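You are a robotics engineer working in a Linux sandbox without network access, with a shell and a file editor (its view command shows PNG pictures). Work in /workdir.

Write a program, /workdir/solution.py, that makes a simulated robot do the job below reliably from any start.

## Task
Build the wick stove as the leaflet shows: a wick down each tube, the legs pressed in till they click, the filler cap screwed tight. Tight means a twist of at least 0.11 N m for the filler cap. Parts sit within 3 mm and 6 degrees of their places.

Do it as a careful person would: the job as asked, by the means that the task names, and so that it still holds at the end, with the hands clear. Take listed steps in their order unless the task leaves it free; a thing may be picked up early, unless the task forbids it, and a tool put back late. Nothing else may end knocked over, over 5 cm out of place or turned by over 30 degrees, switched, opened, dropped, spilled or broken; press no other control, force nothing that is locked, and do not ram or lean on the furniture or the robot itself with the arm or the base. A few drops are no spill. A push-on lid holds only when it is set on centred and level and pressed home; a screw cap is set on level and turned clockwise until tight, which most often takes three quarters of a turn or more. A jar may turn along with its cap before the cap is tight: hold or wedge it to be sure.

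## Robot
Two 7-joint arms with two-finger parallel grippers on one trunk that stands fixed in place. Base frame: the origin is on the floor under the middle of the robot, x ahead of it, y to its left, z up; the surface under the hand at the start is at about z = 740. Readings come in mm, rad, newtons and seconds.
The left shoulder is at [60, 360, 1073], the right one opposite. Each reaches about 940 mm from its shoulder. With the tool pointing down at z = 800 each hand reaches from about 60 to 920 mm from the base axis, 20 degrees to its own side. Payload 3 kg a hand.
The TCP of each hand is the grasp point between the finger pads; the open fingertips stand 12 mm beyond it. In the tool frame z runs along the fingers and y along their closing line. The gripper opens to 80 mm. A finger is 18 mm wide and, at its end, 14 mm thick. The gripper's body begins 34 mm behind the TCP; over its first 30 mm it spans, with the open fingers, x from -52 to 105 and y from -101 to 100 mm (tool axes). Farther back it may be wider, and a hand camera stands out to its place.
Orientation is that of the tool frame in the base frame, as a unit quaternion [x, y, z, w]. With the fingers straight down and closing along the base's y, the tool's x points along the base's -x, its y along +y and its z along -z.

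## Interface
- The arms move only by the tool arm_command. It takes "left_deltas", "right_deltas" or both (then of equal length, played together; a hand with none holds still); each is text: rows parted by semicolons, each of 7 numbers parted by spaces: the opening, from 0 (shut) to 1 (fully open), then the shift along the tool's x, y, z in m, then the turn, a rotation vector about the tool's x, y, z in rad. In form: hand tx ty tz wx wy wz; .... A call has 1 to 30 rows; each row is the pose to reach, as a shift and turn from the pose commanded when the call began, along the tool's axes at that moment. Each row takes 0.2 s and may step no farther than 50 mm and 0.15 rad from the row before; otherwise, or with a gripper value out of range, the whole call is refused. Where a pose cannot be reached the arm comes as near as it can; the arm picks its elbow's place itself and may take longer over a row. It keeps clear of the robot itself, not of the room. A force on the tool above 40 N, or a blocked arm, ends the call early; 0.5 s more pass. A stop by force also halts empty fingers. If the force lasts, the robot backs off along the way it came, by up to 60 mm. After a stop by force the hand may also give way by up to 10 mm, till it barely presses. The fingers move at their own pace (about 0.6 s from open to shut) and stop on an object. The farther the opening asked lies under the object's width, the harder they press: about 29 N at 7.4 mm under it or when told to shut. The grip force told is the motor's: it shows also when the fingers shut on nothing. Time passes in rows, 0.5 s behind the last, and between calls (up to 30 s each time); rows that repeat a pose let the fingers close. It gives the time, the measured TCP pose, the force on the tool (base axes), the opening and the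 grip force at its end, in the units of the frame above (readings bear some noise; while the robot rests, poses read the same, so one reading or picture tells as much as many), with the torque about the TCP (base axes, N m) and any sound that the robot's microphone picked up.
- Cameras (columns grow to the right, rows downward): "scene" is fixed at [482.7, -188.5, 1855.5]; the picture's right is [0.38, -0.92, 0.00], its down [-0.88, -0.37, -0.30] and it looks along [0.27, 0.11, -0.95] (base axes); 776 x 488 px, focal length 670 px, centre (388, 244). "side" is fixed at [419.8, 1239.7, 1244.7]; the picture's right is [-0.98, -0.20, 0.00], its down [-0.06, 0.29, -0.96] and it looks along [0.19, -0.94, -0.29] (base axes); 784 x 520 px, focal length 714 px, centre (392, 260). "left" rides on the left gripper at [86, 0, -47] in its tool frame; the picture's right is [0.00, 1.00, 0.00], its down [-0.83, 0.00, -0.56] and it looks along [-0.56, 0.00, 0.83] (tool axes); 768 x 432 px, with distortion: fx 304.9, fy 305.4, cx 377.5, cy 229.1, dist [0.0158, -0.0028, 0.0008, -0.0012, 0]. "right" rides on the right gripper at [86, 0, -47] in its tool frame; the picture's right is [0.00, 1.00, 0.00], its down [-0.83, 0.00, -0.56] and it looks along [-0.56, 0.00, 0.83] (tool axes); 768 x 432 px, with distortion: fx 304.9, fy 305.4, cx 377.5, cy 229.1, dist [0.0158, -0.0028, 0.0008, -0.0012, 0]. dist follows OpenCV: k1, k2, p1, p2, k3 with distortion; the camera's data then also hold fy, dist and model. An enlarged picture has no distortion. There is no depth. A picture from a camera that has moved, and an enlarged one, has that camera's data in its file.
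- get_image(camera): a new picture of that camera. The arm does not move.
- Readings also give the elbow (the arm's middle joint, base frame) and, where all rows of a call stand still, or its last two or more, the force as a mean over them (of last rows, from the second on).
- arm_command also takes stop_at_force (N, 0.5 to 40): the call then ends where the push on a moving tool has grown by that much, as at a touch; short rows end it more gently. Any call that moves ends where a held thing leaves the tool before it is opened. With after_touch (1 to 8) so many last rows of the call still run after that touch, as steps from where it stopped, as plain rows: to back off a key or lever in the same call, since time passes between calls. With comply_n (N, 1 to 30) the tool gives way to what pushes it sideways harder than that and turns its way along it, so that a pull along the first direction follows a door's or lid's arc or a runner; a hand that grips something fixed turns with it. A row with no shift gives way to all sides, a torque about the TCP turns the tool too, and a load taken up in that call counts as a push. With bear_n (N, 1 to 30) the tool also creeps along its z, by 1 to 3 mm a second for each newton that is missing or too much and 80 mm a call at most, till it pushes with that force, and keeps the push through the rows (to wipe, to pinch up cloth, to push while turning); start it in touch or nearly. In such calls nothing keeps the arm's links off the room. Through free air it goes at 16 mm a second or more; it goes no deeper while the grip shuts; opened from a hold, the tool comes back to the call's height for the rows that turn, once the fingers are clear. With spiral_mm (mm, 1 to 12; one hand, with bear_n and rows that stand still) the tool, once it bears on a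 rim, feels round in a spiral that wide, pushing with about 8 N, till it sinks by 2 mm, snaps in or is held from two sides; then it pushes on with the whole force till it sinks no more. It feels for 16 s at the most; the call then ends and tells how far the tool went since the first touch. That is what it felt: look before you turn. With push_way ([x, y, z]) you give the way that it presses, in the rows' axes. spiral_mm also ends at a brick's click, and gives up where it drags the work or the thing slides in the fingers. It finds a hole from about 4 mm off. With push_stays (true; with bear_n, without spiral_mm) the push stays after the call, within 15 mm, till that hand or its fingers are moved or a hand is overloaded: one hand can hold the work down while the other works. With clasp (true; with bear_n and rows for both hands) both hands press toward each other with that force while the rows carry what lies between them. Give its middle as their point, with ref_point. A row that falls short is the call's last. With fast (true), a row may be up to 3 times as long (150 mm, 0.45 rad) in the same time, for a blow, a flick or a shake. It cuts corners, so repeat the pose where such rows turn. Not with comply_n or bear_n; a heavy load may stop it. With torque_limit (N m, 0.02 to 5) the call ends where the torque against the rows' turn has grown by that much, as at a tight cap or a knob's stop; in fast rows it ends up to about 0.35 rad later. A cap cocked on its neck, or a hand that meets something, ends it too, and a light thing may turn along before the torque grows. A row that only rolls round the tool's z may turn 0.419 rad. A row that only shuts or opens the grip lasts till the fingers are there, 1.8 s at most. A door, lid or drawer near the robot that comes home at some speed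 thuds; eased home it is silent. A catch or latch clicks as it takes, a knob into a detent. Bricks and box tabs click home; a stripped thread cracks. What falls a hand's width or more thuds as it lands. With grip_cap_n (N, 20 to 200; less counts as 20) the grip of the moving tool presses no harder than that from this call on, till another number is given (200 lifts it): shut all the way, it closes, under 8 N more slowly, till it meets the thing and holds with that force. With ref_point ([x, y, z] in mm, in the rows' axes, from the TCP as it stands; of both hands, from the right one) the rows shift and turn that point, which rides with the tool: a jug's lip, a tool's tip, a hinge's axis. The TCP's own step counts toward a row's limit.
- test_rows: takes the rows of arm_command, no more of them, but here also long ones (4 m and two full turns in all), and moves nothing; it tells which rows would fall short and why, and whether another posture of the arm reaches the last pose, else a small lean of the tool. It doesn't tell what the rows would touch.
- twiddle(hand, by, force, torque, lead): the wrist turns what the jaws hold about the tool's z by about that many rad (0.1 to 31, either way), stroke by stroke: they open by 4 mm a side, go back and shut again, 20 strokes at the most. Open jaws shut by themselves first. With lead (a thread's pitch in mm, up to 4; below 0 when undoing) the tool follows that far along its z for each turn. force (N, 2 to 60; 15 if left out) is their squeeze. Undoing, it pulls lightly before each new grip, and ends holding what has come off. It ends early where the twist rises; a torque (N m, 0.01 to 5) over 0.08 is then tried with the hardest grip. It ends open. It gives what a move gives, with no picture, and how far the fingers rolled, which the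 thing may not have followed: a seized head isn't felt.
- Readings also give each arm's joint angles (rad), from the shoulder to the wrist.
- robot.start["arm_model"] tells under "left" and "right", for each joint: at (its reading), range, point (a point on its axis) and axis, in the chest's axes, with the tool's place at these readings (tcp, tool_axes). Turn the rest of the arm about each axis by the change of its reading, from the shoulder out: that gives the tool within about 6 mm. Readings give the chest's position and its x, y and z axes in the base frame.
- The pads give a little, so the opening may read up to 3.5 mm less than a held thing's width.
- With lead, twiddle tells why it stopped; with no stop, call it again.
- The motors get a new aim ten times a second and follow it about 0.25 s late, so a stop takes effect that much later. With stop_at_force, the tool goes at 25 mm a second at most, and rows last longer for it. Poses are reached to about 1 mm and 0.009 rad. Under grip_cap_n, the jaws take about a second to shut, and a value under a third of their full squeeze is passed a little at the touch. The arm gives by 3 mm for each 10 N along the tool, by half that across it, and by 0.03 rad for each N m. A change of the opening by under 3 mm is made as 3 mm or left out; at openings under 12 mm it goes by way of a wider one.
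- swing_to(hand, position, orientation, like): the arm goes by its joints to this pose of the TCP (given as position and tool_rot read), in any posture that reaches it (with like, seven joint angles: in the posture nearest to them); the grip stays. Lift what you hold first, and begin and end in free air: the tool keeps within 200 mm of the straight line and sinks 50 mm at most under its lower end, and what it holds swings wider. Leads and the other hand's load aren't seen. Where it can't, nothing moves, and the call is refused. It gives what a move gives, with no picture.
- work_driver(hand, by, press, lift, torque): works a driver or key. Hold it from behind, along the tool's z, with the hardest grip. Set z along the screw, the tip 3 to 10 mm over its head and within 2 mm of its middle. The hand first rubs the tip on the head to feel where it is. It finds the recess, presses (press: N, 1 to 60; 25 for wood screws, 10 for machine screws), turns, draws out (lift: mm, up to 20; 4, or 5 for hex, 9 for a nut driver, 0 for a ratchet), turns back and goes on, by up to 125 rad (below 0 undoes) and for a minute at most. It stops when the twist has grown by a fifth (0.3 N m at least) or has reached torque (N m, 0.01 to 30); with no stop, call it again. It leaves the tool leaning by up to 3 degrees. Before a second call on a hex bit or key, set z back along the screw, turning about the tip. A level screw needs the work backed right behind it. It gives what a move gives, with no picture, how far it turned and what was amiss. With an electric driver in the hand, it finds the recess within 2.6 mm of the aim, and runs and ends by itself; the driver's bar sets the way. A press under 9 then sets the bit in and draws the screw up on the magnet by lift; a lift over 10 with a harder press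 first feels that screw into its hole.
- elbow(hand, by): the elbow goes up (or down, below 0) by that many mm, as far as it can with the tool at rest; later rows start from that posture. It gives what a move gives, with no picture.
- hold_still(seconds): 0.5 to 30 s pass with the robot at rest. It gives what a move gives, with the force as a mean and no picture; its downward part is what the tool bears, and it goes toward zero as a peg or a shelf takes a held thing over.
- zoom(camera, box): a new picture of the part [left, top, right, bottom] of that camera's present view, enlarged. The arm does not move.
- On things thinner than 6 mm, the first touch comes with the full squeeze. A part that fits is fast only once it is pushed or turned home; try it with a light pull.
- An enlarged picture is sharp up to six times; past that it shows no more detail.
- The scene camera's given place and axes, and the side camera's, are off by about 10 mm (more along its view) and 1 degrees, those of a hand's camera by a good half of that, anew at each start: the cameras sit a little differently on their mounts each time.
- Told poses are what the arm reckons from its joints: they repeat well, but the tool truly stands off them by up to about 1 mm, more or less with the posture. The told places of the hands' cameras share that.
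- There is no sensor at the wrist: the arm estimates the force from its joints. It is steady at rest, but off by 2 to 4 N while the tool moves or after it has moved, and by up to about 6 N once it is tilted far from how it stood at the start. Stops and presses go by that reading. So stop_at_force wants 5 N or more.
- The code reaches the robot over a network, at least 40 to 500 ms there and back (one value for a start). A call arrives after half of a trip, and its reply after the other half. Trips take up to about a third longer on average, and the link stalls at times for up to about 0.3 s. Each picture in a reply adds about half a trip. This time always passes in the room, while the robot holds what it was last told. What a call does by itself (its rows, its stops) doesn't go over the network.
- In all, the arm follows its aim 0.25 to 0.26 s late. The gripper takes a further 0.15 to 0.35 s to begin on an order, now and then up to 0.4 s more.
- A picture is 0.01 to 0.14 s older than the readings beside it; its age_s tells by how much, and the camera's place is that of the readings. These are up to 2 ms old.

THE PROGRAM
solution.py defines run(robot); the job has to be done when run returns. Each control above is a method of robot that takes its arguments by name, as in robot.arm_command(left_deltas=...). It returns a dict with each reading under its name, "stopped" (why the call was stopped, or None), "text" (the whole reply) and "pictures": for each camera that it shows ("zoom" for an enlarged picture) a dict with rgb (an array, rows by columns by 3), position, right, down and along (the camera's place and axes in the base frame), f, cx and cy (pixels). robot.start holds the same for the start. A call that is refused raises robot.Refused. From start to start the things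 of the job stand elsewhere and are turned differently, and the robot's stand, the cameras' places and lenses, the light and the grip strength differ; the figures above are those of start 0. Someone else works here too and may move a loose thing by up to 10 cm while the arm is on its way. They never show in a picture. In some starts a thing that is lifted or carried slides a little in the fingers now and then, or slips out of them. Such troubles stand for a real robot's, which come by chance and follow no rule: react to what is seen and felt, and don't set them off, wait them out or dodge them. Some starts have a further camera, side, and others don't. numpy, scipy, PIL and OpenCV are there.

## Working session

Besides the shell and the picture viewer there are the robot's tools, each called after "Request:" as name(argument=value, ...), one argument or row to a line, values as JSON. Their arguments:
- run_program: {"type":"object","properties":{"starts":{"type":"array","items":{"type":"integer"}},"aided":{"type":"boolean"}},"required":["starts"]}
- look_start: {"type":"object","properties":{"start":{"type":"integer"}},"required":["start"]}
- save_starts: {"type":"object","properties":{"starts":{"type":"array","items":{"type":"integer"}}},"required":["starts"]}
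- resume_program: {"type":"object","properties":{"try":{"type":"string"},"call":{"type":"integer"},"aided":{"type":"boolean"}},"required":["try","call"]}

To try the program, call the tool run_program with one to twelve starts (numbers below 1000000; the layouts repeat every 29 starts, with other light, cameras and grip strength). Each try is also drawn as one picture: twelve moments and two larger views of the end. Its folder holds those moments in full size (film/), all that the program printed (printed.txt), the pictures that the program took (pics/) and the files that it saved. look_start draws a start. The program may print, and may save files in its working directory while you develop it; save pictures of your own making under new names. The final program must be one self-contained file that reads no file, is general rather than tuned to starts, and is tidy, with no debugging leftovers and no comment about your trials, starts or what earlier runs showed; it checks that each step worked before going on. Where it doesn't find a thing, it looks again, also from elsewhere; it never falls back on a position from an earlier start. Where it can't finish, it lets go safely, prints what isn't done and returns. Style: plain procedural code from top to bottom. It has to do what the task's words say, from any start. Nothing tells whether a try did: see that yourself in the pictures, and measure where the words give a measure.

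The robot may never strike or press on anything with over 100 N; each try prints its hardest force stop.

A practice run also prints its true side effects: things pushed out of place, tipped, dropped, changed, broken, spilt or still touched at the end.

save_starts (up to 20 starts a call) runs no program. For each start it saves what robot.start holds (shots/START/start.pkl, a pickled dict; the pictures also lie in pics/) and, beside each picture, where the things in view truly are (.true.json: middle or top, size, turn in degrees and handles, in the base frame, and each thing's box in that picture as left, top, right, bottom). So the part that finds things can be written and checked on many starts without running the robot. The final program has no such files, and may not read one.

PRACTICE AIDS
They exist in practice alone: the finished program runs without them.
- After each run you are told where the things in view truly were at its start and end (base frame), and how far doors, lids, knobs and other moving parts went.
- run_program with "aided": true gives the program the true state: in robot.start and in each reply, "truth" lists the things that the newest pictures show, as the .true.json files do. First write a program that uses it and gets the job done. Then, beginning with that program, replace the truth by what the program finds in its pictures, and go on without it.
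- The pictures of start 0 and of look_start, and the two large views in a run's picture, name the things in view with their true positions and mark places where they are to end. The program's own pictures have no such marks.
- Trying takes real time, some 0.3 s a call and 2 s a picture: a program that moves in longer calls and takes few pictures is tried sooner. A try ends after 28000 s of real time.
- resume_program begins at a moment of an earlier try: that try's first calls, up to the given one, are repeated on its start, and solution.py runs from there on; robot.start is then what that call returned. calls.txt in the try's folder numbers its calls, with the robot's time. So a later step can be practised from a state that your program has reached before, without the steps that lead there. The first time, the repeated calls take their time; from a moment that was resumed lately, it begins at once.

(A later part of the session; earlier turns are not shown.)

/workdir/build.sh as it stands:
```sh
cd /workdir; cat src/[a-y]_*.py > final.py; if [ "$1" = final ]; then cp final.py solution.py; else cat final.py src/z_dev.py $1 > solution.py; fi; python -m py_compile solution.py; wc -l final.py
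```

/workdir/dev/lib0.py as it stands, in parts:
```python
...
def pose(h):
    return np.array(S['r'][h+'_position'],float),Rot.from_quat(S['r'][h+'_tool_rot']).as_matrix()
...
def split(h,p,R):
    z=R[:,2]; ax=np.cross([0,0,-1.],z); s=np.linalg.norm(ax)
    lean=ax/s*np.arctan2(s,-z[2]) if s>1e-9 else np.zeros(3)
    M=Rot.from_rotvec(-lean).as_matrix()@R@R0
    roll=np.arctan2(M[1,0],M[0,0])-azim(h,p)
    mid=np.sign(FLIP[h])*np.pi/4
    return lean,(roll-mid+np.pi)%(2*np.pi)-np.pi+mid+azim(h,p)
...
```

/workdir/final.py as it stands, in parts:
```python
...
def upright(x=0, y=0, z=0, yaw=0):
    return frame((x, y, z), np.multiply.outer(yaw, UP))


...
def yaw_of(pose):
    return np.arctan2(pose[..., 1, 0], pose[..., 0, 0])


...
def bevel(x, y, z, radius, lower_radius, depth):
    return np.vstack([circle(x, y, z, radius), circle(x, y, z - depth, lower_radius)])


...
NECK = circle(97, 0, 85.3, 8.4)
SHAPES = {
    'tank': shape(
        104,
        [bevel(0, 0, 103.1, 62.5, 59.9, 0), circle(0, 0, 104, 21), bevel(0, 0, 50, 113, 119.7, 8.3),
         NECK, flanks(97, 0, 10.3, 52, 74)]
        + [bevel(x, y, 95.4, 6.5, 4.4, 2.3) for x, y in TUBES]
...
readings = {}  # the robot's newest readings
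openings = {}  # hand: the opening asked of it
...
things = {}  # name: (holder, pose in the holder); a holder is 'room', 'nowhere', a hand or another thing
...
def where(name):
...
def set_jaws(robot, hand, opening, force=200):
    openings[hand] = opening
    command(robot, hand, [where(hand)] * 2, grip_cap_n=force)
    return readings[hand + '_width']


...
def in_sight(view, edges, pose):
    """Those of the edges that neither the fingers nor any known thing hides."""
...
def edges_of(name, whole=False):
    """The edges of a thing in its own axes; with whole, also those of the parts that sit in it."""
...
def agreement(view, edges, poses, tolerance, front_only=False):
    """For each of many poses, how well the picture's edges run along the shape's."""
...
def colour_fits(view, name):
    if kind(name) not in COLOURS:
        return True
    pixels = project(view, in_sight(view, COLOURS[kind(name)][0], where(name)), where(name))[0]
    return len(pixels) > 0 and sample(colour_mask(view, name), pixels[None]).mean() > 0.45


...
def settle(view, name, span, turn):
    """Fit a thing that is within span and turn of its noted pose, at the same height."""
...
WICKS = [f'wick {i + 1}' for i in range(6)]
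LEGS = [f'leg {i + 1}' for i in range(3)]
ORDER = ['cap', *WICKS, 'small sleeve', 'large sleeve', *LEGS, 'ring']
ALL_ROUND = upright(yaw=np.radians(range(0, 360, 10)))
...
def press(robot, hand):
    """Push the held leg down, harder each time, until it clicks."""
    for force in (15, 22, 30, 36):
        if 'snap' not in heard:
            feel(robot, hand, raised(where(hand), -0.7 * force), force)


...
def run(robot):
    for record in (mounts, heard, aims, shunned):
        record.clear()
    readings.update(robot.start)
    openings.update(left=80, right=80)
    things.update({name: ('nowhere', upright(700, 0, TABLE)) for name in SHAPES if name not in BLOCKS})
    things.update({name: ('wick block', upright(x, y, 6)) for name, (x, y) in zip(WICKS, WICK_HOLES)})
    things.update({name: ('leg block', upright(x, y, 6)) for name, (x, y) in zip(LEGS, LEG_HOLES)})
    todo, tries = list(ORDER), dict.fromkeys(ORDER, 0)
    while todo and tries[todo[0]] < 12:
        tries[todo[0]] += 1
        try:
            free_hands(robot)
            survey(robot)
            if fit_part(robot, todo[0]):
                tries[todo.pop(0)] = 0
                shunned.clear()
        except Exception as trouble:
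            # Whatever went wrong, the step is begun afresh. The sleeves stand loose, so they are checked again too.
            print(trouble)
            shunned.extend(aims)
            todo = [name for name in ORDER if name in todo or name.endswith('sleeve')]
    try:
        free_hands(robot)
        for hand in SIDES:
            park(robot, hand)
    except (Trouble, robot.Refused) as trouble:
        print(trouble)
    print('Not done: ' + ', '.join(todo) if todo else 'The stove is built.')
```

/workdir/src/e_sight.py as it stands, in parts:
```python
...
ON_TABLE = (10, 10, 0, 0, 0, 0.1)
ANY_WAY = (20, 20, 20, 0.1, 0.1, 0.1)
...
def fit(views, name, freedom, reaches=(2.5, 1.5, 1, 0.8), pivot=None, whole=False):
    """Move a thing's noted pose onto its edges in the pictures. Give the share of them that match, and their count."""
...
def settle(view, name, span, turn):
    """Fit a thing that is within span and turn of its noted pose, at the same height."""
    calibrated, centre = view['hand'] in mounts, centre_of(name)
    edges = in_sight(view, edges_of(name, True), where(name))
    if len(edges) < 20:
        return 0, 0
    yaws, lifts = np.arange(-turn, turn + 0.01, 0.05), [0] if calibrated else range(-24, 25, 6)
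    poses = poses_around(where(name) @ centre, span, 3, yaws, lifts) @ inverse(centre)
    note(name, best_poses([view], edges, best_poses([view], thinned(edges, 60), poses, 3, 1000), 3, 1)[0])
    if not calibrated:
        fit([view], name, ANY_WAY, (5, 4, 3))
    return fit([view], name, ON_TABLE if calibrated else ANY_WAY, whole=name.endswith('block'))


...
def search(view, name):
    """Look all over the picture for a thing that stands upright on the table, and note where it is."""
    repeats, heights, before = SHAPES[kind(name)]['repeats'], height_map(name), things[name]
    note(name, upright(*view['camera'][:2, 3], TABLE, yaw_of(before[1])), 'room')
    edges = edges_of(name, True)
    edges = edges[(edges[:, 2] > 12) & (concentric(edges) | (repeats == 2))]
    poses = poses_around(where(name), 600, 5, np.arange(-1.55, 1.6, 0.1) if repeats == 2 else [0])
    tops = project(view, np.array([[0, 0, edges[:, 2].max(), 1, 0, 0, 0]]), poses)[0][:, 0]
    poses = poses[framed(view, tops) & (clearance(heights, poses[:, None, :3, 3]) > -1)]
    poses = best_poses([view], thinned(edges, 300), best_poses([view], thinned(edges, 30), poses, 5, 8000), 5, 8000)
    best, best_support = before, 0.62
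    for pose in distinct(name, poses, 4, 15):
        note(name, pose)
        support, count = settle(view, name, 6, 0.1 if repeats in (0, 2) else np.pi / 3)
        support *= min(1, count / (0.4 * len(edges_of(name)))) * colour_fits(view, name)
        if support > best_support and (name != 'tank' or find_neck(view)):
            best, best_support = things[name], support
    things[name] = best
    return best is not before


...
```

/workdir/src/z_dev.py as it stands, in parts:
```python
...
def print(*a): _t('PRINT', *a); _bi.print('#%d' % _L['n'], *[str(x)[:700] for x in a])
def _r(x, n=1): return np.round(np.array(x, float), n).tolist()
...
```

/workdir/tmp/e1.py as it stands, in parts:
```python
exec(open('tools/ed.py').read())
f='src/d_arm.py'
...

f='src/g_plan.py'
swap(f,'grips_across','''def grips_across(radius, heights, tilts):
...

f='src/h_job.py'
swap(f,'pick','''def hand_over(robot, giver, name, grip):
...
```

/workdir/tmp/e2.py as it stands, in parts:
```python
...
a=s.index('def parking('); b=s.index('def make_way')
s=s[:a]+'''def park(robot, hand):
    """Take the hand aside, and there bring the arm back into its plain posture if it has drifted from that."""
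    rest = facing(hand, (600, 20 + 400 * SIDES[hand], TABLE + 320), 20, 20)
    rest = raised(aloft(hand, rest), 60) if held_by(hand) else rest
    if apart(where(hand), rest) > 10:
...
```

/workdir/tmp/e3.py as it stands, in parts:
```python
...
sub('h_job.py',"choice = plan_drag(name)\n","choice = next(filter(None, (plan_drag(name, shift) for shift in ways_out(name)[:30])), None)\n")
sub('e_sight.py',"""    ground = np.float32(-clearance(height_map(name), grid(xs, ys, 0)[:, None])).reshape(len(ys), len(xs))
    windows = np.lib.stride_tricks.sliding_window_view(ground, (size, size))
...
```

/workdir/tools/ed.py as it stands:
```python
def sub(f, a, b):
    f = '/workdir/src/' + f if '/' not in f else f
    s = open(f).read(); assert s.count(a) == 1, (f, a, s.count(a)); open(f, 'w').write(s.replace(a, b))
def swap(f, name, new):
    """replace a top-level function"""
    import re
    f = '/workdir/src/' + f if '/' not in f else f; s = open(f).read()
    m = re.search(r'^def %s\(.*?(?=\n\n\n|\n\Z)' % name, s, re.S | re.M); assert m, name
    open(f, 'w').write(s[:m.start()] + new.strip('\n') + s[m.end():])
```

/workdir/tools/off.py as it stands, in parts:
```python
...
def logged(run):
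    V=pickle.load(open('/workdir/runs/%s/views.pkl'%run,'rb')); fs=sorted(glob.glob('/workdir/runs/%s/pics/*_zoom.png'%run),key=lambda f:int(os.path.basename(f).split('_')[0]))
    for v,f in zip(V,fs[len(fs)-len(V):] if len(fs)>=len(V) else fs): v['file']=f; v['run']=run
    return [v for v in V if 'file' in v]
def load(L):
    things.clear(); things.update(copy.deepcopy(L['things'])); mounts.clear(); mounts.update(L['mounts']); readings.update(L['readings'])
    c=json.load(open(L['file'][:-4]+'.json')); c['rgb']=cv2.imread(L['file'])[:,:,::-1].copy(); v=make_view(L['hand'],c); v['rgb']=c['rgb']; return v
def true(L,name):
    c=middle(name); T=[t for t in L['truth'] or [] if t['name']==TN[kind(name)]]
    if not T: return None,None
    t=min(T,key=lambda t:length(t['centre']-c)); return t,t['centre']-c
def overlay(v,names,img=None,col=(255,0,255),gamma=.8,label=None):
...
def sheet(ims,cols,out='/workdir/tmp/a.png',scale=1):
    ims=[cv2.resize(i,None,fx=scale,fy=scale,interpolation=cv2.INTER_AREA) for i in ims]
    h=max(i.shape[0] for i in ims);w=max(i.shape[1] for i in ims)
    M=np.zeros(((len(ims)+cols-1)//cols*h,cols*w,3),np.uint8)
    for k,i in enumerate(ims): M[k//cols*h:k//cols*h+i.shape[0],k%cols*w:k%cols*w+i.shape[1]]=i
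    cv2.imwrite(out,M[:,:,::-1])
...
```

```bash
cd /workdir && cat tools/off.py tools/vis.py; ls runs | tr '\n' ' '
```

```text
"""offline access to logged views:  exec(open('tools/off.py').read())"""
import sys,glob,json,pickle,os,copy,time
exec(''.join(open(f).read() for f in sorted(glob.glob('/workdir/src/[a-y]_*.py'))))
np.set_printoptions(precision=2,suppress=True,linewidth=200)
TN={'tank':'stove tank','ring':'pan ring','large sleeve':'large burner sleeve','small sleeve':'small burner sleeve','cap':'filler cap','leg block':'leg block','wick block':'wick block','wick':'cotton wick','leg':'stove leg'}
HH={'tank':52,'ring':15.5,'large sleeve':35,'small sleeve':36,'cap':11,'leg block':15,'wick block':13,'wick':31.5,'leg':65.5}
def logged(run):
    V=pickle.load(open('/workdir/runs/%s/views.pkl'%run,'rb')); fs=sorted(glob.glob('/workdir/runs/%s/pics/*_zoom.png'%run),key=lambda f:int(os.path.basename(f).split('_')[0]))
    for v,f in zip(V,fs[len(fs)-len(V):] if len(fs)>=len(V) else fs): v['file']=f; v['run']=run
    return [v for v in V if 'file' in v]
def load(L):
    things.clear(); things.update(copy.deepcopy(L['things'])); mounts.clear(); mounts.update(L['mounts']); readings.update(L['readings'])
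    c=json.load(open(L['file'][:-4]+'.json')); c['rgb']=cv2.imread(L['file'])[:,:,::-1].copy(); v=make_view(L['hand'],c); v['rgb']=c['rgb']; return v
def true(L,name):
    c=middle(name); T=[t for t in L['truth'] or [] if t['name']==TN[kind(name)]]
    if not T: return None,None
    t=min(T,key=lambda t:length(t['centre']-c)); return t,t['centre']-c
def overlay(v,names,img=None,col=(255,0,255),gamma=.8,label=None):
    if img is None: img=(255*(v['rgb']/255.)**gamma).astype(np.uint8)
    for name in names:
        if name not in known(): continue
        px,n,_=project(v,in_sight(v,edges_of(name),where(name)),where(name))
        for p,m in zip(px,n):
            t=np.array([m[1],-m[0]])*2
            cv2.line(img,tuple(np.round((p-t)*16).astype(int).tolist()),tuple(np.round((p+t)*16).astype(int).tolist()),col,1,cv2.LINE_AA,4)
    if label: cv2.putText(img,label,(5,22),0,.7,(0,255,255),2)
    return img
def sheet(ims,cols,out='/workdir/tmp/a.png',scale=1):
    ims=[cv2.resize(i,None,fx=scale,fy=scale,interpolation=cv2.INTER_AREA) for i in ims]
    h=max(i.shape[0] for i in ims);w=max(i.shape[1] for i in ims)
    M=np.zeros(((len(ims)+cols-1)//cols*h,cols*w,3),np.uint8)
    for k,i in enumerate(ims): M[k//cols*h:k//cols*h+i.shape[0],k%cols*w:k%cols*w+i.shape[1]]=i
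    cv2.imwrite(out,M[:,:,::-1])
def tagged(run,name,tag,d=0):
    V=logged(run); return V[[i for i,v in enumerate(V) if v['tag']==(name,tag)][0]+d]
def load_plan(run,n):
    P=[p for p in pickle.load(open('/workdir/runs/%s/plans.pkl'%run,'rb')) if p['n']==n][0]
    things.clear(); things.update(copy.deepcopy(P['things'])); mounts.update(P['mounts']); readings.update(P['readings']); return P['name']
import json,glob,os,numpy as np,cv2
from scipy.spatial.transform import Rotation as Rot
from scipy.ndimage import map_coordinates,gaussian_filter
from scipy.optimize import least_squares
def load_run(d):
    log=json.load(open(d+'/log.json'))
    fs=[f for f in sorted(glob.glob(d+'/pics/*.png')) if not os.path.basename(f).startswith('000')]
    fs=fs[len(fs)-len(log):]
    out={}
    for f,l in zip(fs,log):
        c=json.load(open(f[:-4]+'.json')); c['rgb']=cv2.imread(f)[:,:,::-1].copy()
        c['A']=np.array([c['right'],c['down'],c['along']]); c['position']=np.array(c['position'])
        h=l['cam']; c['cam']=h; c['log']=l
        if h in('left','right'):
            c['p']=np.array(l[h+'_position']); c['R']=Rot.from_quat(l[h+'_tool_rot']).as_matrix()
        else: c['R']=np.eye(3)
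        out[int(os.path.basename(f).split('_')[0])]=c
    return out
def camera(c,m):
    R=c['R']; return c['position']+R@m[:3], c['A']@Rot.from_rotvec(R@m[3:]/1000).as_matrix().T
def proj(c,m,P):
    o,A=camera(c,m); q=(np.asarray(P)-o)@A.T
    return q[...,:2]/q[...,2:]*c['f']+[c['cx'],c['cy']]
def back(c,m,uv,z):
    o,A=camera(c,m); uv=np.asarray(uv,float)
    d=np.concatenate([(uv-[c['cx'],c['cy']])/c['f'],np.ones(uv.shape[:-1]+(1,))],-1)@A
    return o+d*((z-o[2])/d[...,2:])
def circle(c,r,n=24,a0=0):
    a=np.arange(n)*2*np.pi/n+a0; N=np.stack([np.cos(a),np.sin(a),0*a],1)
    return np.array(c)+r*N,N
def draw(c,m,P,img=None,col=(255,0,0),s=1):
    if img is None: img=cv2.resize(c['rgb'],None,fx=s,fy=s,interpolation=cv2.INTER_CUBIC)
    for u,v in (proj(c,m,P)+.5)*s-.5:
        if 0<=u<img.shape[1]-1 and 0<=v<img.shape[0]-1: img[int(round(v)),int(round(u))]=col
    return img
002_start0 003_start0 004_start0 005_start10 006_start10 007_start10 008_start10 009_start10 010_start1 011_start1 011_start11 011_start13 011_start14 011_start2 011_start3 011_start4 011_start5 011_start6 011_start7 011_start8 011_start9 012_start10 013_start1 014_start0 014_start2 014_start3 014_start4 014_start5 014_start7 014_start8 014_start9 015_start0 016_start0 016_start2 016_start30 016_start5 017_start32 017_start33 017_start35 017_start36 017_start37 017_start38 017_start39 017_start40 018_start41 018_start42 018_start43 019_start31 019_start41 019_start43 020_start3 020_start4 020_start41 020_start43 021_start10 021_start43 021_start6 021_start7 021_start8 021_start9 022_start10 022_start11 022_start12 022_start43 023_start58 023_start59 023_start60 023_start61 023_start62 023_start63 023_start64 023_start65 023_start66 023_start67 024_start67 025_start67 026_start100 026_start101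 026_start87 026_start94 026_start96 026_start97 026_start98 026_start99 027_start88 027_start89 027_start90 027_start91 027_start92 027_start93 027_start94 027_start96 028_start93 029_start123 029_start41 029_start59 029_start66 029_start91 029_start93 029_start94 029_start95 030_start124 030_start125 030_start126 030_start127 030_start41 030_start93 030_start94 030_start95 
```

```bash
cd /workdir && cat > tmp/s94.py <<'EOF'
exec(open('tools/off.py').read())
V=[v for v in logged('030_start94') if 389<=v['n']<=420]
ims=[]
good=None
for L in V:
    v=load(L)
    if L['n']==390: good=things['tank']
    if good is None: continue
    things['tank']=good
    s,c=settle(v,'tank',6,0.1)
    cf=colour_fits(v,'tank')
    w=where('tank')
    poses = where('tank') @ upright(yaw=np.radians([0, 120, 240]))
    sc = np.max([agreement(v, mark, poses, 1) for mark in (NECK, bevel(97, 0, 94, 14, 15.9, 3))], 0)
    print(L['n'],L['hand'],round(s,2),c,len(edges_of('tank')),cf,sc,true(L,'tank')[1], len(in_sight(v,edges_of('tank',True),w)))
    ims.append(overlay(v,['tank'],label=str(L['n'])))
sheet(ims[:2]+ims[3:5],2,scale=0.8)
EOF
python tmp/s94.py
```

```text
390 right 0.81 27 787 True [0.11 0.   0.  ] [1.28 0.48 0.  ] 307
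396 right 0.44 18 787 False [0.05 0.   0.  ] [ 1.74  0.6  -0.  ] 438
397 right 0.39 18 787 False [0.06 0.   0.  ] [ 1.87  0.75 -0.  ] 436
401 left 0.71 216 787 True [0.3  0.21 0.07] [0.81 0.14 0.  ] 796
404 right 0.77 242 787 True [ 0.91  0.19 -0.12] [ 0.92 -0.1   0.  ] 715
407 left 0.72 220 787 True [ 0.44  0.04 -0.03] [1.09 0.55 0.  ] 855
410 right 0.86 221 787 True [0.91 0.09 0.  ] [ 0.35  0.08 -0.  ] 529
413 left 0.73 270 787 True [0.46 0.02 0.05] [ 0.58  0.16 -0.  ] 490
415 left 0.78 231 787 True [ 0.79  0.01 -0.06] [0.28 0.39 0.  ] 898
418 right 0.86 187 787 True [ 0.79 -0.1   0.  ] [ 1.17 -0.44 -0.  ] 303
420 right 0.69 289 787 True [ 0.33 -0.08 -0.22] [0.45 0.15 0.  ] 1118
```

View /workdir/tmp/a.png

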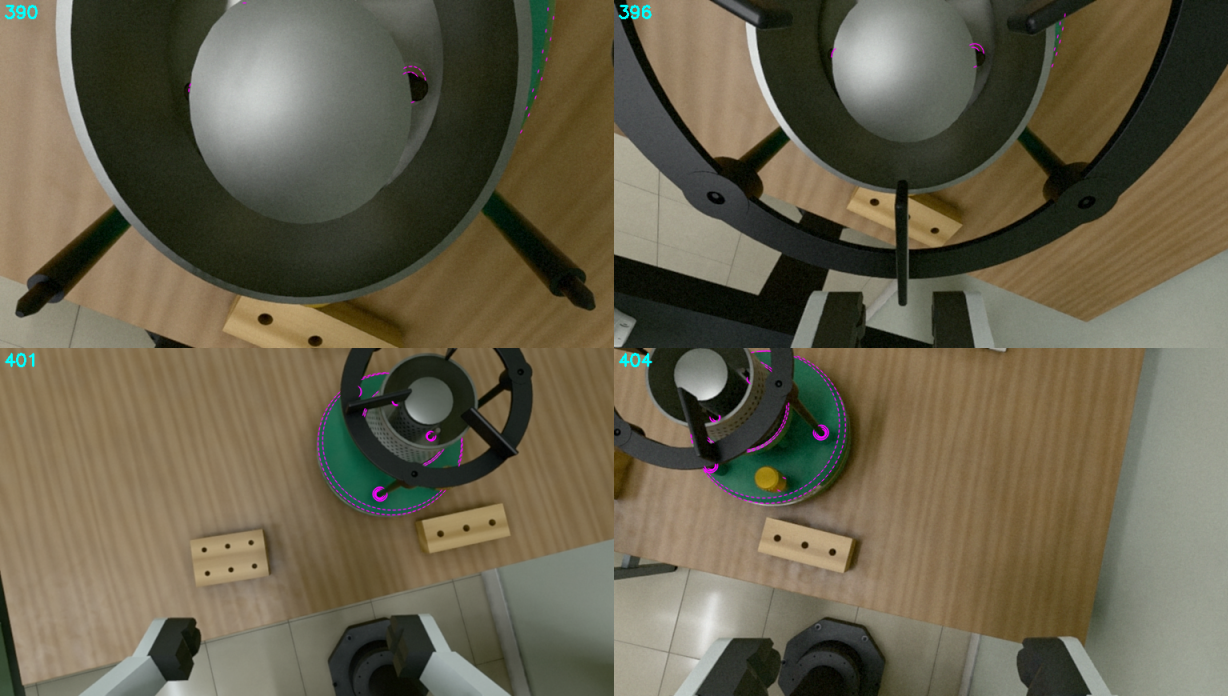

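```bash
cd /workdir && python - <<'EOF'
exec(open('tools/ed.py').read())
sub('e_sight.py',"""    return fit([view], name, ON_TABLE if calibrated else ANY_WAY, whole=name.endswith('block'))""",
"""    whole = name != 'tank' or len(in_sight(view, edges_of(name), where(name))) < 80
    return fit([view], name, ON_TABLE if calibrated else ANY_WAY, whole=whole)""")
sub('e_sight.py','''    """Fit a thing that is within span and turn of its noted pose, at the same height."""''',
'''    """Fit a thing that is within span and turn of its noted pose. Parts on the tank count only where they hide it."""''')
sub('e_sight.py',"count / (0.4 * len(edges_of(name)))","count / min(200, 0.4 * len(edges_of(name)))")
EOF
cat > tmp/s94b.py <<'EOF'
exec(open('tools/off.py').read())
print({k:len(s['edges']) for k,s in SHAPES.items()})
for run in sorted(os.listdir('runs')):
    if not run.startswith(('029','030')): continue
    for L in logged(run):
        if L['stack'][-1]!='look' or L['things']['ring'][0] in ('room','nowhere') or L['things']['tank'][0]!='room': continue
        v=load(L); own=len(in_sight(v,edges_of('tank'),where('tank'))); e0=true(L,'tank')[1]
        s,c=settle(v,'tank',9,0.1); t,e=true(L,'tank'); y=np.degrees(yaw_of(where('tank')))
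        v=load(L); s2,c2=fit([v],'tank',ON_TABLE); e2=true(L,'tank')[1]; y2=np.degrees(yaw_of(where('tank')))
        print(run,L['n'],own,'before',e0,'new %.2f'%s,c,e,'%.1f'%(y-t['yaw']),'own %.2f'%s2,e2,'%.1f'%(y2-t['yaw']))
for L in logged('030_start94'):
    if 397<=L['n']<=420:
        v=load(L); r=search(v,'tank'); print(L['n'],r,r and (true(L,'tank')[1],np.degrees(yaw_of(where('tank')))))
EOF
python tmp/s94b.py
```

```text
{'tank': 787, 'ring': 604, 'large sleeve': 268, 'leg block': 134, 'wick block': 180, 'small sleeve': 156, 'cap': 164, 'wick': 68, 'leg': 90}
029_start123 384 102 before [-0.77 -0.2  -0.  ] new 0.85 102 [-0.77  0.72 -0.  ] -90.5 own 0.86 [-0.78  0.72 -0.  ] -90.5
029_start123 389 102 before [-0.77  0.72 -0.  ] new 0.74 102 [-0.84  0.43  0.  ] -90.5 own 0.76 [-0.84  0.43 -0.  ] -90.4
029_start41 380 116 before [-0.35 -0.19 -0.  ] new 0.91 116 [-0.34  0.2   0.  ] -90.2 own 0.90 [-0.34  0.2  -0.  ] -90.2
029_start41 386 105 before [-0.34  0.2   0.  ] new 0.80 105 [-0.54  0.16 -0.  ] -90.2 own 0.80 [-0.54  0.16  0.  ] -90.2
029_start59 393 80 before [ 0.86 -0.28  0.  ] new 0.90 80 [ 0.88 -0.06 -0.  ] -89.4 own 0.89 [ 0.87 -0.07  0.  ] -89.4
029_start59 399 64 before [ 0.88 -0.06 -0.  ] new 0.83 538 [0.88 0.1  0.  ] -89.5 own 0.78 [ 0.59 -0.07  0.  ] -89.4
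029_start66 408 113 before [ 0.18  1.39 -0.  ] new 0.87 113 [ 0.51  1.87 -0.  ] 270.2 own 0.88 [ 0.51  1.88 -0.  ] 270.2
029_start66 414 92 before [ 0.51  1.87 -0.  ] new 0.75 92 [0.31 1.47 0.  ] 270.2 own 0.76 [ 0.32  1.49 -0.  ] 270.2
029_start91 335 91 before [-0.13 -0.74 -0.  ] new 0.87 91 [-0.31 -0.92 -0.  ] -90.2 own 0.87 [-0.32 -0.93 -0.  ] -90.2
029_start91 341 70 before [-0.31 -0.92 -0.  ] new 0.79 605 [-0.56 -0.65  0.  ] -90.4 own 0.76 [-0.34 -0.93 -0.  ] -90.2
029_start93 428 75 before [-0.   0.1  0. ] new 0.81 410 [-0.1  0.4  0. ] 270.2 own 0.87 [-0.11  0.19  0.  ] 270.3
029_start93 433 52 before [-0.11  0.19  0.  ] new 0.84 523 [0.07 0.51 0.  ] 270.3 own 0.67 [-0.07  0.17  0.  ] 270.6
029_start95 421 109 before [-0.17  0.57 -0.  ] new 0.85 109 [-0.15  1.08 -0.  ] 270.0 own 0.85 [-0.15  1.07 -0.  ] 270.0
029_start95 427 106 before [-0.15  1.08 -0.  ] new 0.79 106 [-0.05  1.4  -0.  ] 269.9 own 0.78 [-0.05  1.4  -0.  ] 269.9
030_start124 370 86 before [-0.02  0.98 -0.  ] new 0.91 86 [0.1  1.36 0.  ] 269.6 own 0.91 [ 0.11  1.36 -0.  ] 269.6
030_start124 376 73 before [0.1  1.36 0.  ] new 0.86 608 [-0.1   1.14 -0.  ] 269.5 own 0.82 [-0.15  1.13  0.  ] 269.5
030_start125 359 224 before [-0.3  -0.32 -0.  ] new 0.86 224 [ 0.06 -0.14 -0.  ] 270.2 own 0.87 [ 0.05 -0.13 -0.  ] 270.2
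030_start125 365 164 before [ 0.06 -0.14 -0.  ] new 0.82 164 [-0.07 -0.43 -0.  ] 270.1 own 0.81 [-0.04 -0.44 -0.  ] 270.1
030_start126 395 263 before [-0.7   0.27  0.  ] new 0.86 263 [-0.4 -0.3 -0. ] -90.4 own 0.85 [-0.39 -0.3  -0.  ] -90.4
030_start126 400 257 before [-0.4 -0.3 -0. ] new 0.79 257 [-0.58 -0.46 -0.  ] -90.4 own 0.80 [-0.56 -0.47 -0.  ] -90.4
030_start127 395 93 before [-0.26  0.   -0.  ] new 0.92 93 [-0.17 -0.08 -0.  ] 270.5 own 0.94 [-0.18 -0.1  -0.  ] 270.5
030_start127 400 79 before [-0.17 -0.08 -0.  ] new 0.78 606 [-0.26 -0.2   0.  ] 270.5 own 0.81 [-0.32 -0.08 -0.  ] 270.6
030_start41 374 108 before [-1.24 -0.3   0.  ] new 0.84 108 [-0.69  0.84 -0.  ] -90.1 own 0.84 [-0.69  0.84 -0.  ] -90.1
030_start41 379 96 before [-0.69  0.84 -0.  ] new 0.78 96 [-0.88  0.78  0.  ] -90.0 own 0.77 [-0.91  0.8  -0.  ] -90.0
030_start93 371 63 before [ 0.12 -0.74  0.  ] new 0.61 383 [-0.18 -1.03  0.  ] 270.6 own 0.94 [-0.08 -1.02  0.  ] 270.6
030_start93 376 51 before [-0.07 -1.01 -0.  ] new 0.67 523 [ 0.02 -1.54  0.  ] 270.6 own 0.75 [ 0.3  -1.14 -0.  ] 270.5
030_start94 390 27 before [ 0.3   0.22 -0.  ] new 0.82 304 [-0.38 -0.01  0.  ] -90.4 own 0.81 [ 1.3   0.49 -0.  ] -88.5
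030_start94 396 21 before [1.28 0.48 0.  ] new 0.78 435 [ 0.05 -0.21 -0.  ] -89.9 own 0.43 [2.29 0.58 0.  ] -86.7
030_start95 382 120 before [-0.4   1.29 -0.  ] new 0.83 120 [-0.61  2.07 -0.  ] 269.8 own 0.84 [-0.62  2.07 -0.  ] 269.8
030_start95 388 110 before [-0.61  2.07 -0.  ] new 0.79 110 [-0.61  1.95  0.  ] 269.7 own 0.82 [-0.6   1.96 -0.  ] 269.7
397 False False
401 False False
404 True (array([ 1.11, -0.1 , -0.  ]), np.float64(-148.3075035097416))
407 True (array([1.04, 0.62, 0.  ]), np.float64(-150.21940306627104))
410 False False
413 False False
415 True (array([0.35, 0.46, 0.  ]), np.float64(-150.50750713135787))
418 False False
420 False False
```

```bash
cd /workdir && sed -i 's/where(name))) < 80$/where(name))) < 50/' src/e_sight.py && cat > dev/jolt.py <<'EOF'

def _show(robot, tag):
    T = robot.get_image(camera='right')['truth']
    _bi.print(tag, [(t['name'][:9], t['centre'], t['yaw'], t['tilt']) for t in T if 'sleeve' in t['name'] or 'tank' in t['name'] or ('stove leg' in t['name'] and t['centre'][2] > 830)], _r(where('right')[:3, 3]), heard)
def run(robot):
    readings.update(robot.start); openings.update(left=80, right=0)
    readings.setdefault('arm_model', {'left': {'point': [[60, 360, 0]]}, 'right': {'point': [[60, -360, 0]]}})
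    _show(robot, 'start')
    V = 'A'
    if V == 'B': set_jaws(robot, 'right', 0, 20)
    press(robot, 'right')
    robot.hold_still(seconds=1)
    _show(robot, 'pressed')
EOF
bash build.sh dev/jolt.py
```

```text
1483 final.py
```

Request:
resume_program(
  try="030_start93",
  call=318,
  aided=true,
)

```text
start 93: the program ran to its end; ended at 508 s after 4 calls; force stops 0; side effects: stove leg is still touched; picture: runs/031_start93/film.png
truly, at the start (base frame, mm): stove tank middle [779.0, 65.0, 792.0], turned -92.0 degrees; cotton wick middle [574.0, 328.0, 777.0], turned -93.0 degrees; cotton wick middle [614.0, 325.0, 777.0], turned -93.0 degrees; cotton wick middle [571.0, 288.0, 777.0], turned -93.0 degrees; cotton wick middle [611.0, 285.0, 777.0], turned -93.0 degrees; cotton wick middle [569.0, 248.0, 777.0], turned -93.0 degrees; cotton wick middle [609.0, 245.0, 777.0], turned -93.0 degrees; small burner sleeve middle [898.0, 300.0, 776.0], turned 144.0 degrees; large burner sleeve middle [771.0, 416.0, 775.0], turned -8.0 degrees; pan ring middle [808.0, -213.0, 755.0], turned 5.0 degrees; filler cap middle [547.0, -161.0, 751.0], turned 5.0 degrees; stove leg middle [612.0, -136.0, 811.0], turned -88.0 degrees; stove leg middle [613.0, -181.0, 811.0], turned -88.0 degrees; stove leg middle [615.0, -226.0, 811.0], turned -88.0 degrees; wick block middle [591.0, 287.0, 753.0], turned -93.0 degrees; leg block middle [613.0, -181.0, 755.0], turned -88.0 degrees
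truly, at the end (base frame, mm): stove tank middle [700.0, 23.0, 792.0], turned -101.0 degrees; cotton wick middle [661.0, 10.0, 821.0], turned -88.0 degrees; cotton wick middle [692.0, -17.0, 822.0], turned -95.0 degrees; cotton wick middle [730.0, -3.0, 821.0], turned -90.0 degrees; cotton wick middle [739.0, 37.0, 822.0], turned -88.0 degrees; cotton wick middle [669.0, 50.0, 821.0], turned -84.0 degrees; cotton wick middle [707.0, 64.0, 821.0], turned -95.0 degrees; small burner sleeve middle [699.0, 23.0, 871.0], turned 118.0 degrees; large burner sleeve middle [700.0, 24.0, 870.0], turned -5.0 degrees; pan ring middle [808.0, -213.0, 755.0], turned 5.0 degrees; filler cap middle [605.0, 41.0, 823.0], turned 14.0 degrees; stove leg middle [669.0, 113.0, 856.0], turned -90.0 degrees; stove leg middle [613.0, -181.0, 811.0], turned -88.0 degrees; stove leg middle [615.0, -226.0, 811.0], turned -88.0 degrees; wick block middle [591.0, 285.0, 753.0], turned -93.0 degrees; leg block middle [613.0, -181.0, 755.0], turned -88.0 degrees
start [('stove tan', [699.0, 24.0, 792.0], -101.0, 0), ('small bur', [699.0, 23.0, 871.0], 119.0, 0), ('large bur', [700.0, 24.0, 870.0], -4.0, 0), ('stove leg', [668.0, 113.0, 857.0], -90.0, 0)] [667.3, 113.1, 891.5] set()
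pressed [('stove tan', [700.0, 23.0, 792.0], -101.0, 0), ('small bur', [699.0, 23.0, 871.0], 118.0, 0), ('large bur', [700.0, 24.0, 870.0], -5.0, 0), ('stove leg', [669.0, 113.0, 856.0], -90.0, 0)] [667.5, 113.6, 890.3] {'snap'}
```

```bash
cd /workdir && cat > tmp/j2.py <<'EOF'
import glob,re,pickle,sys,numpy as np,collections
C=collections.Counter()
for f in sorted(glob.glob('/workdir/runs/*/trace.txt')):
    L=open(f).read().split('\n')
    try: V=pickle.load(open(f.replace('trace.txt','views.pkl'),'rb'))
    except Exception: continue
    snaps=[int(l.split()[0]) for l in L if 'heard: snap' in l]
    for nm in ('large','small'):
      P=None
      for v in V:
        t=[t for t in v.get('truth') or [] if nm in t['name']]; k=[t for t in v.get('truth') or [] if 'tank' in t['name']]
        if not t or not k: continue
        t,k=t[0],k[0]
        if P and 869<=P[1]['centre'][2]<=871 and np.linalg.norm(np.subtract(k['centre'],P[2]['centre']))<5:
            d=(t['yaw']-P[1]['yaw']+180)%360-180; s=any(P[0]<=n<v['n'] for n in snaps)
            C[nm,s,min(abs(d),3)]+=1
            if abs(d)>=2: print(f.split('/')[-2],nm,P[0],v['n'],s,d)
        P=(v['n'],t,k)
print(sorted(C.items()))
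EOF
python tmp/j2.py
```

```text
023_start64 large 306 312 True -9.0
030_start41 large 316 322 True 4.0
030_start93 large 316 322 True -111.0
030_start93 small 316 322 True 2.0
[(('large', False, 0.0), 3415), (('large', False, 1.0), 1), (('large', True, 0.0), 171), (('large', True, 1.0), 10), (('large', True, 3), 3), (('small', False, 0.0), 4195), (('small', True, 0.0), 183), (('small', True, 1.0), 4), (('small', True, 2.0), 1)]
```

```bash
cd /workdir && cat > tools/j3.py <<'EOF'
import glob,re,pickle,sys,numpy as np,collections
D={True:[],False:[]}; rows=[]
for f in sorted(glob.glob('/workdir/runs/*/trace.txt')):
    if len(sys.argv)>1 and not f.split('/')[-2].startswith(tuple(sys.argv[1:])): continue
    L=open(f).read().split('\n')
    try: V=pickle.load(open(f.replace('trace.txt','views.pkl'),'rb'))
    except Exception: continue
    snaps={int(l.split()[0]):i for i,l in enumerate(L) if 'heard: snap' in l}
    P=None
    for v in V:
        T=v.get('truth') or []
        w=[t for t in T if 'cotton' in t['name'] and 820<=t['centre'][2]<=823]; t=[t for t in T if 'large' in t['name']]
        if len(w)<6 or not t: continue
        if P and 869<=P[2]['centre'][2]<=871:
            d=np.mean([abs((a['yaw']-b['yaw']+180)%360-180) for a,b in zip(w,P[1])]); s=[n for n in snaps if P[0]<=n<v['n']]
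            D[bool(s)].append(d)
            if s:
                i=snaps[s[0]]; k=0
                while 'press' in L[i-k]: k+=1
                g=float(re.search(r' g ([\d.]+)',L[i]).group(1))
                rows.append((d,k,g,abs((t[0]['yaw']-P[2]['yaw']+180)%360-180),f.split('/')[-2]))
        P=(v['n'],w,t[0])
for s in D: print(s,len(D[s]),np.percentile(D[s],[10,25,50,75,90,99]).round(1))
for k in range(6):
    r=[x[0] for x in rows if x[1]==k]
    if r: print('presses',k,len(r),np.percentile(r,[25,50,75,90]).round(1))
for lo,hi in ((0,25),(25,33),(33,50)):
    r=[x[0] for x in rows if lo<x[2]<=hi]
    if r: print('grip',lo,len(r),np.percentile(r,[25,50,75,90]).round(1))
print([(round(x[0],1),*x[1:]) for x in rows if x[3]>=1])
EOF
python tools/j3.py
```

```text
True 183 [0.  0.  0.  0.2 0.2 3.6]
False 2655 [0. 0. 0. 0. 0. 0.]
presses 0 20 [0.  0.  0.  0.2]
presses 1 155 [0.  0.  0.2 0.2]
presses 2 2 [0.1 0.2 0.2 0.3]
presses 3 6 [0.  0.1 0.2 9.2]
grip 0 35 [0.  0.  0.2 0.2]
grip 25 58 [0.  0.  0.  0.2]
grip 33 90 [0.  0.  0.2 0.3]
[(np.float64(0.0), 1, 26.2, 1.0, '014_start4'), (np.float64(0.0), 1, 25.9, 1.0, '014_start4'), (np.float64(0.2), 0, 26.1, 1.0, '014_start5'), (np.float64(18.2), 3, 29.4, 12.0, '015_start0'), (np.float64(0.0), 3, 28.0, 1.0, '017_start36'), (np.float64(0.2), 1, 20.0, 1.0, '018_start41'), (np.float64(0.0), 3, 26.0, 1.0, '023_start58'), (np.float64(0.5), 1, 35.2, 1.0, '023_start60'), (np.float64(2.3), 0, 29.4, 9.0, '023_start64'), (np.float64(0.0), 1, 31.9, 1.0, '023_start65'), (np.float64(0.2), 1, 32.2, 1.0, '023_start65'), (np.float64(0.0), 1, 42.0, 1.0, '029_start59'), (np.float64(2.5), 1, 20.1, 4.0, '030_start41'), (np.float64(8.5), 1, 41.3, 111.0, '030_start93')]
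```

```bash
cd /workdir && for x in "023_start64 305 311" "030_start41 315 321"; do set -- $x; awk -v a=$2 -v b=$3 '$1>=a && $1<=b' runs/$1/trace.txt | sed 's/stopped in row \([0-9]*\).*got/row \1/' | cut -c1-200; done; python - <<'EOF'
import pickle
for run,ns in (('023_start64',(306,312)),('030_start41',(316,322)),('030_start93',(316,322)),('030_start93',(335,341))):
  for v in pickle.load(open('/workdir/runs/%s/views.pkl'%run,'rb')):
    if v['n'] in ns:
        print(run,v['n'],[(t['name'][:9],t['centre'],t['yaw'],t['tilt']) for t in v['truth'] if 'tank' in t['name'] or 'cap' in t['name'] or 'stove leg' in t['name'] and t['centre'][2]>830], [t['yaw'] for t in v['truth'] if 'cotton' in t['name']])
EOF
```

```text
305  622.6   measure_held leg 3 1.0 at [798.0, -6.0, 912.0] tilt 0 true-est [-0.3, 1.0, -0.6] tilt 0 0s
306  622.6   settle tank [0.94, 254.0] at [708.0, 22.0, 792.0] tilt 0 true-est [-0.1, 1.1, 0.0] tilt 0 0s
307  622.6 set_in/move r [797.8, -5.6, 917.9] F [0.4, 0.8, -0.7] Mz 0.01 w 10.8 g 30.3 q [0.3, 0.9, 0.2, 1.2, -0.4, 0.8, -2.5] 
308  626.2 set_in/feel r [798.2, -6.3, 890.6] F [-0.6, -1.6, 2.0] Mz -0.06 w 10.8 g 29.4 q [0.3, 0.9, 0.2, 1.2, -0.4, 0.7, -2.5]  heard: snap
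309  629.3 set_in/feel r [798.2, -6.3, 890.6] F [0.6, -1.0, -1.3] Mz -0.06 w 10.8 g 29.8 q [0.3, 0.9, 0.2, 1.2, -0.4, 0.7, -2.5] 
310  630.4 leave/let_go/set_jaws r [797.5, -6.3, 891.3] F [0.9, -0.2, -0.7] Mz -0.1 w 25.9 g 0.1 q [0.3, 0.9, 0.2, 1.2, -0.4, 0.7, -2.5] 
311  632.2 let_go/rise/move r [797.9, -6.5, 955.7] F [0.7, 0.6, -1.6] Mz -0.07 w 25.9 g 0.1 q [0.3, 0.8, 0.2, 1.2, -0.4, 0.8, -2.5] 
315  514.1   measure_held leg 1 1.0 at [623.0, -6.0, 912.0] tilt 0 true-est [0.1, 0.3, -0.6] tilt 0 0s
316  514.1   settle tank [0.92, 165.0] at [689.0, 60.0, 792.0] tilt 0 true-est [-0.5, 0.9, 0.0] tilt 0 0s
317  514.1 set_in/move r [622.0, -6.6, 918.3] F [0.1, -0.1, -1.3] Mz 0.02 w 11.2 g 20.2 q [0.5, 0.5, 0.0, 1.9, 0.0, 0.6, -3.2] 
318  516.7 set_in/feel r [622.8, -6.6, 891.1] F [-1.0, -0.6, 1.0] Mz -0.14 w 11.2 g 19.9 q [0.5, 0.5, 0.0, 1.9, -0.0, 0.6, -3.2] STOP row 11
319  519.7 leave/press/feel r [622.1, -6.9, 889.9] F [-1.7, -1.2, 0.5] Mz -0.09 w 11.2 g 20.1 q [0.5, 0.5, 0.0, 1.9, -0.0, 0.6, -3.2] STOP row 4 heard: snap
320  521.2 leave/let_go/set_jaws r [622.1, -6.5, 890.0] F [-1.0, -0.6, 0.3] Mz -0.29 w 25.9 g 0.0 q [0.5, 0.5, 0.0, 1.9, -0.0, 0.6, -3.2] 
321  522.7 let_go/rise/move r [622.4, -6.8, 955.5] F [-1.0, 0.2, -0.1] Mz -0.27 w 25.9 g 0.1 q [0.5, 0.4, 0.1, 1.9, -0.0, 0.7, -3.2] 
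023_start64 306 [('stove tan', [708.0, 23.0, 792.0], -107.0, 0), ('filler ca', [616.0, 52.0, 823.0], -173.0, 0), ('stove leg', [688.0, 116.0, 856.0], -86.0, 0), ('stove leg', [638.0, -41.0, 856.0], -18.0, 0), ('stove leg', [798.0, -5.0, 911.0], -48.0, 0)] [-97.0, -97.0, -95.0, -92.0, -94.0, -99.0]
023_start64 312 [('stove tan', [708.0, 22.0, 792.0], -108.0, 0), ('filler ca', [615.0, 52.0, 823.0], -173.0, 0), ('stove leg', [687.0, 115.0, 856.0], -87.0, 0), ('stove leg', [638.0, -42.0, 856.0], -18.0, 0), ('stove leg', [798.0, -6.0, 856.0], -48.0, 0)] [-91.0, -104.0, -95.0, -92.0, -95.0, -99.0]
030_start41 316 [('stove tan', [689.0, 61.0, 792.0], 135.0, 0), ('filler ca', [757.0, 130.0, 823.0], 140.0, 0), ('stove leg', [623.0, -6.0, 912.0], 16.0, 0)] [-87.0, -84.0, -86.0, -83.0, -82.0, -82.0]
030_start41 322 [('stove tan', [689.0, 61.0, 792.0], 135.0, 0), ('filler ca', [758.0, 130.0, 823.0], 140.0, 0), ('stove leg', [622.0, -6.0, 856.0], 16.0, 0)] [-94.0, -85.0, -89.0, -84.0, -85.0, -82.0]
030_start93 316 [('stove tan', [699.0, 24.0, 792.0], -101.0, 0), ('filler ca', [604.0, 42.0, 823.0], 14.0, 0), ('stove leg', [670.0, 114.0, 911.0], -91.0, 1)] [-91.0, -91.0, -88.0, -88.0, -88.0, -93.0]
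030_start93 322 [('stove tan', [698.0, 25.0, 792.0], -101.0, 0), ('filler ca', [603.0, 44.0, 823.0], 14.0, 0), ('stove leg', [667.0, 115.0, 856.0], -90.0, 0)] [-95.0, -78.0, -79.0, -79.0, -98.0, -87.0]
030_start93 335 [('stove tan', [698.0, 25.0, 792.0], -101.0, 0), ('filler ca', [603.0, 44.0, 823.0], 14.0, 0), ('stove leg', [667.0, 115.0, 856.0], -90.0, 0), ('stove leg', [636.0, -46.0, 910.0], -22.0, 0)] [-95.0, -78.0, -79.0, -79.0, -98.0, -87.0]
030_start93 341 [('stove tan', [698.0, 25.0, 792.0], -101.0, 0), ('filler ca', [603.0, 44.0, 823.0], 14.0, 0), ('stove leg', [667.0, 115.0, 856.0], -90.0, 0), ('stove leg', [636.0, -47.0, 856.0], -22.0, 0)] [-95.0, -78.0, -79.0, -78.0, -98.0, -87.0]
```

```bash
cd /workdir && python - <<'EOF'
exec(open('tools/ed.py').read())
sub('g_plan.py',"ORDER = ['cap', *WICKS, 'small sleeve', 'large sleeve', *LEGS, 'ring']",
"""SLEEVES = ['small sleeve', 'large sleeve']
# The sleeves stand loose, so they are checked again once the legs have clicked, and after any trouble.
ORDER = ['cap', *WICKS, *SLEEVES, *LEGS, *SLEEVES, 'ring']""")
sub('h_job.py',"""            # Whatever went wrong, the step is begun afresh. The sleeves stand loose, so they are checked again too.
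""","""            # Whatever went wrong, the step is begun afresh.
""")
sub('h_job.py',"name in todo or name.endswith('sleeve')]","name in todo + SLEEVES]")
sub('h_job.py',"', '.join(todo) if","', '.join(dict.fromkeys(todo)) if")
EOF
bash build.sh; awk 'length>120' final.py
```

```text
1485 final.py
```

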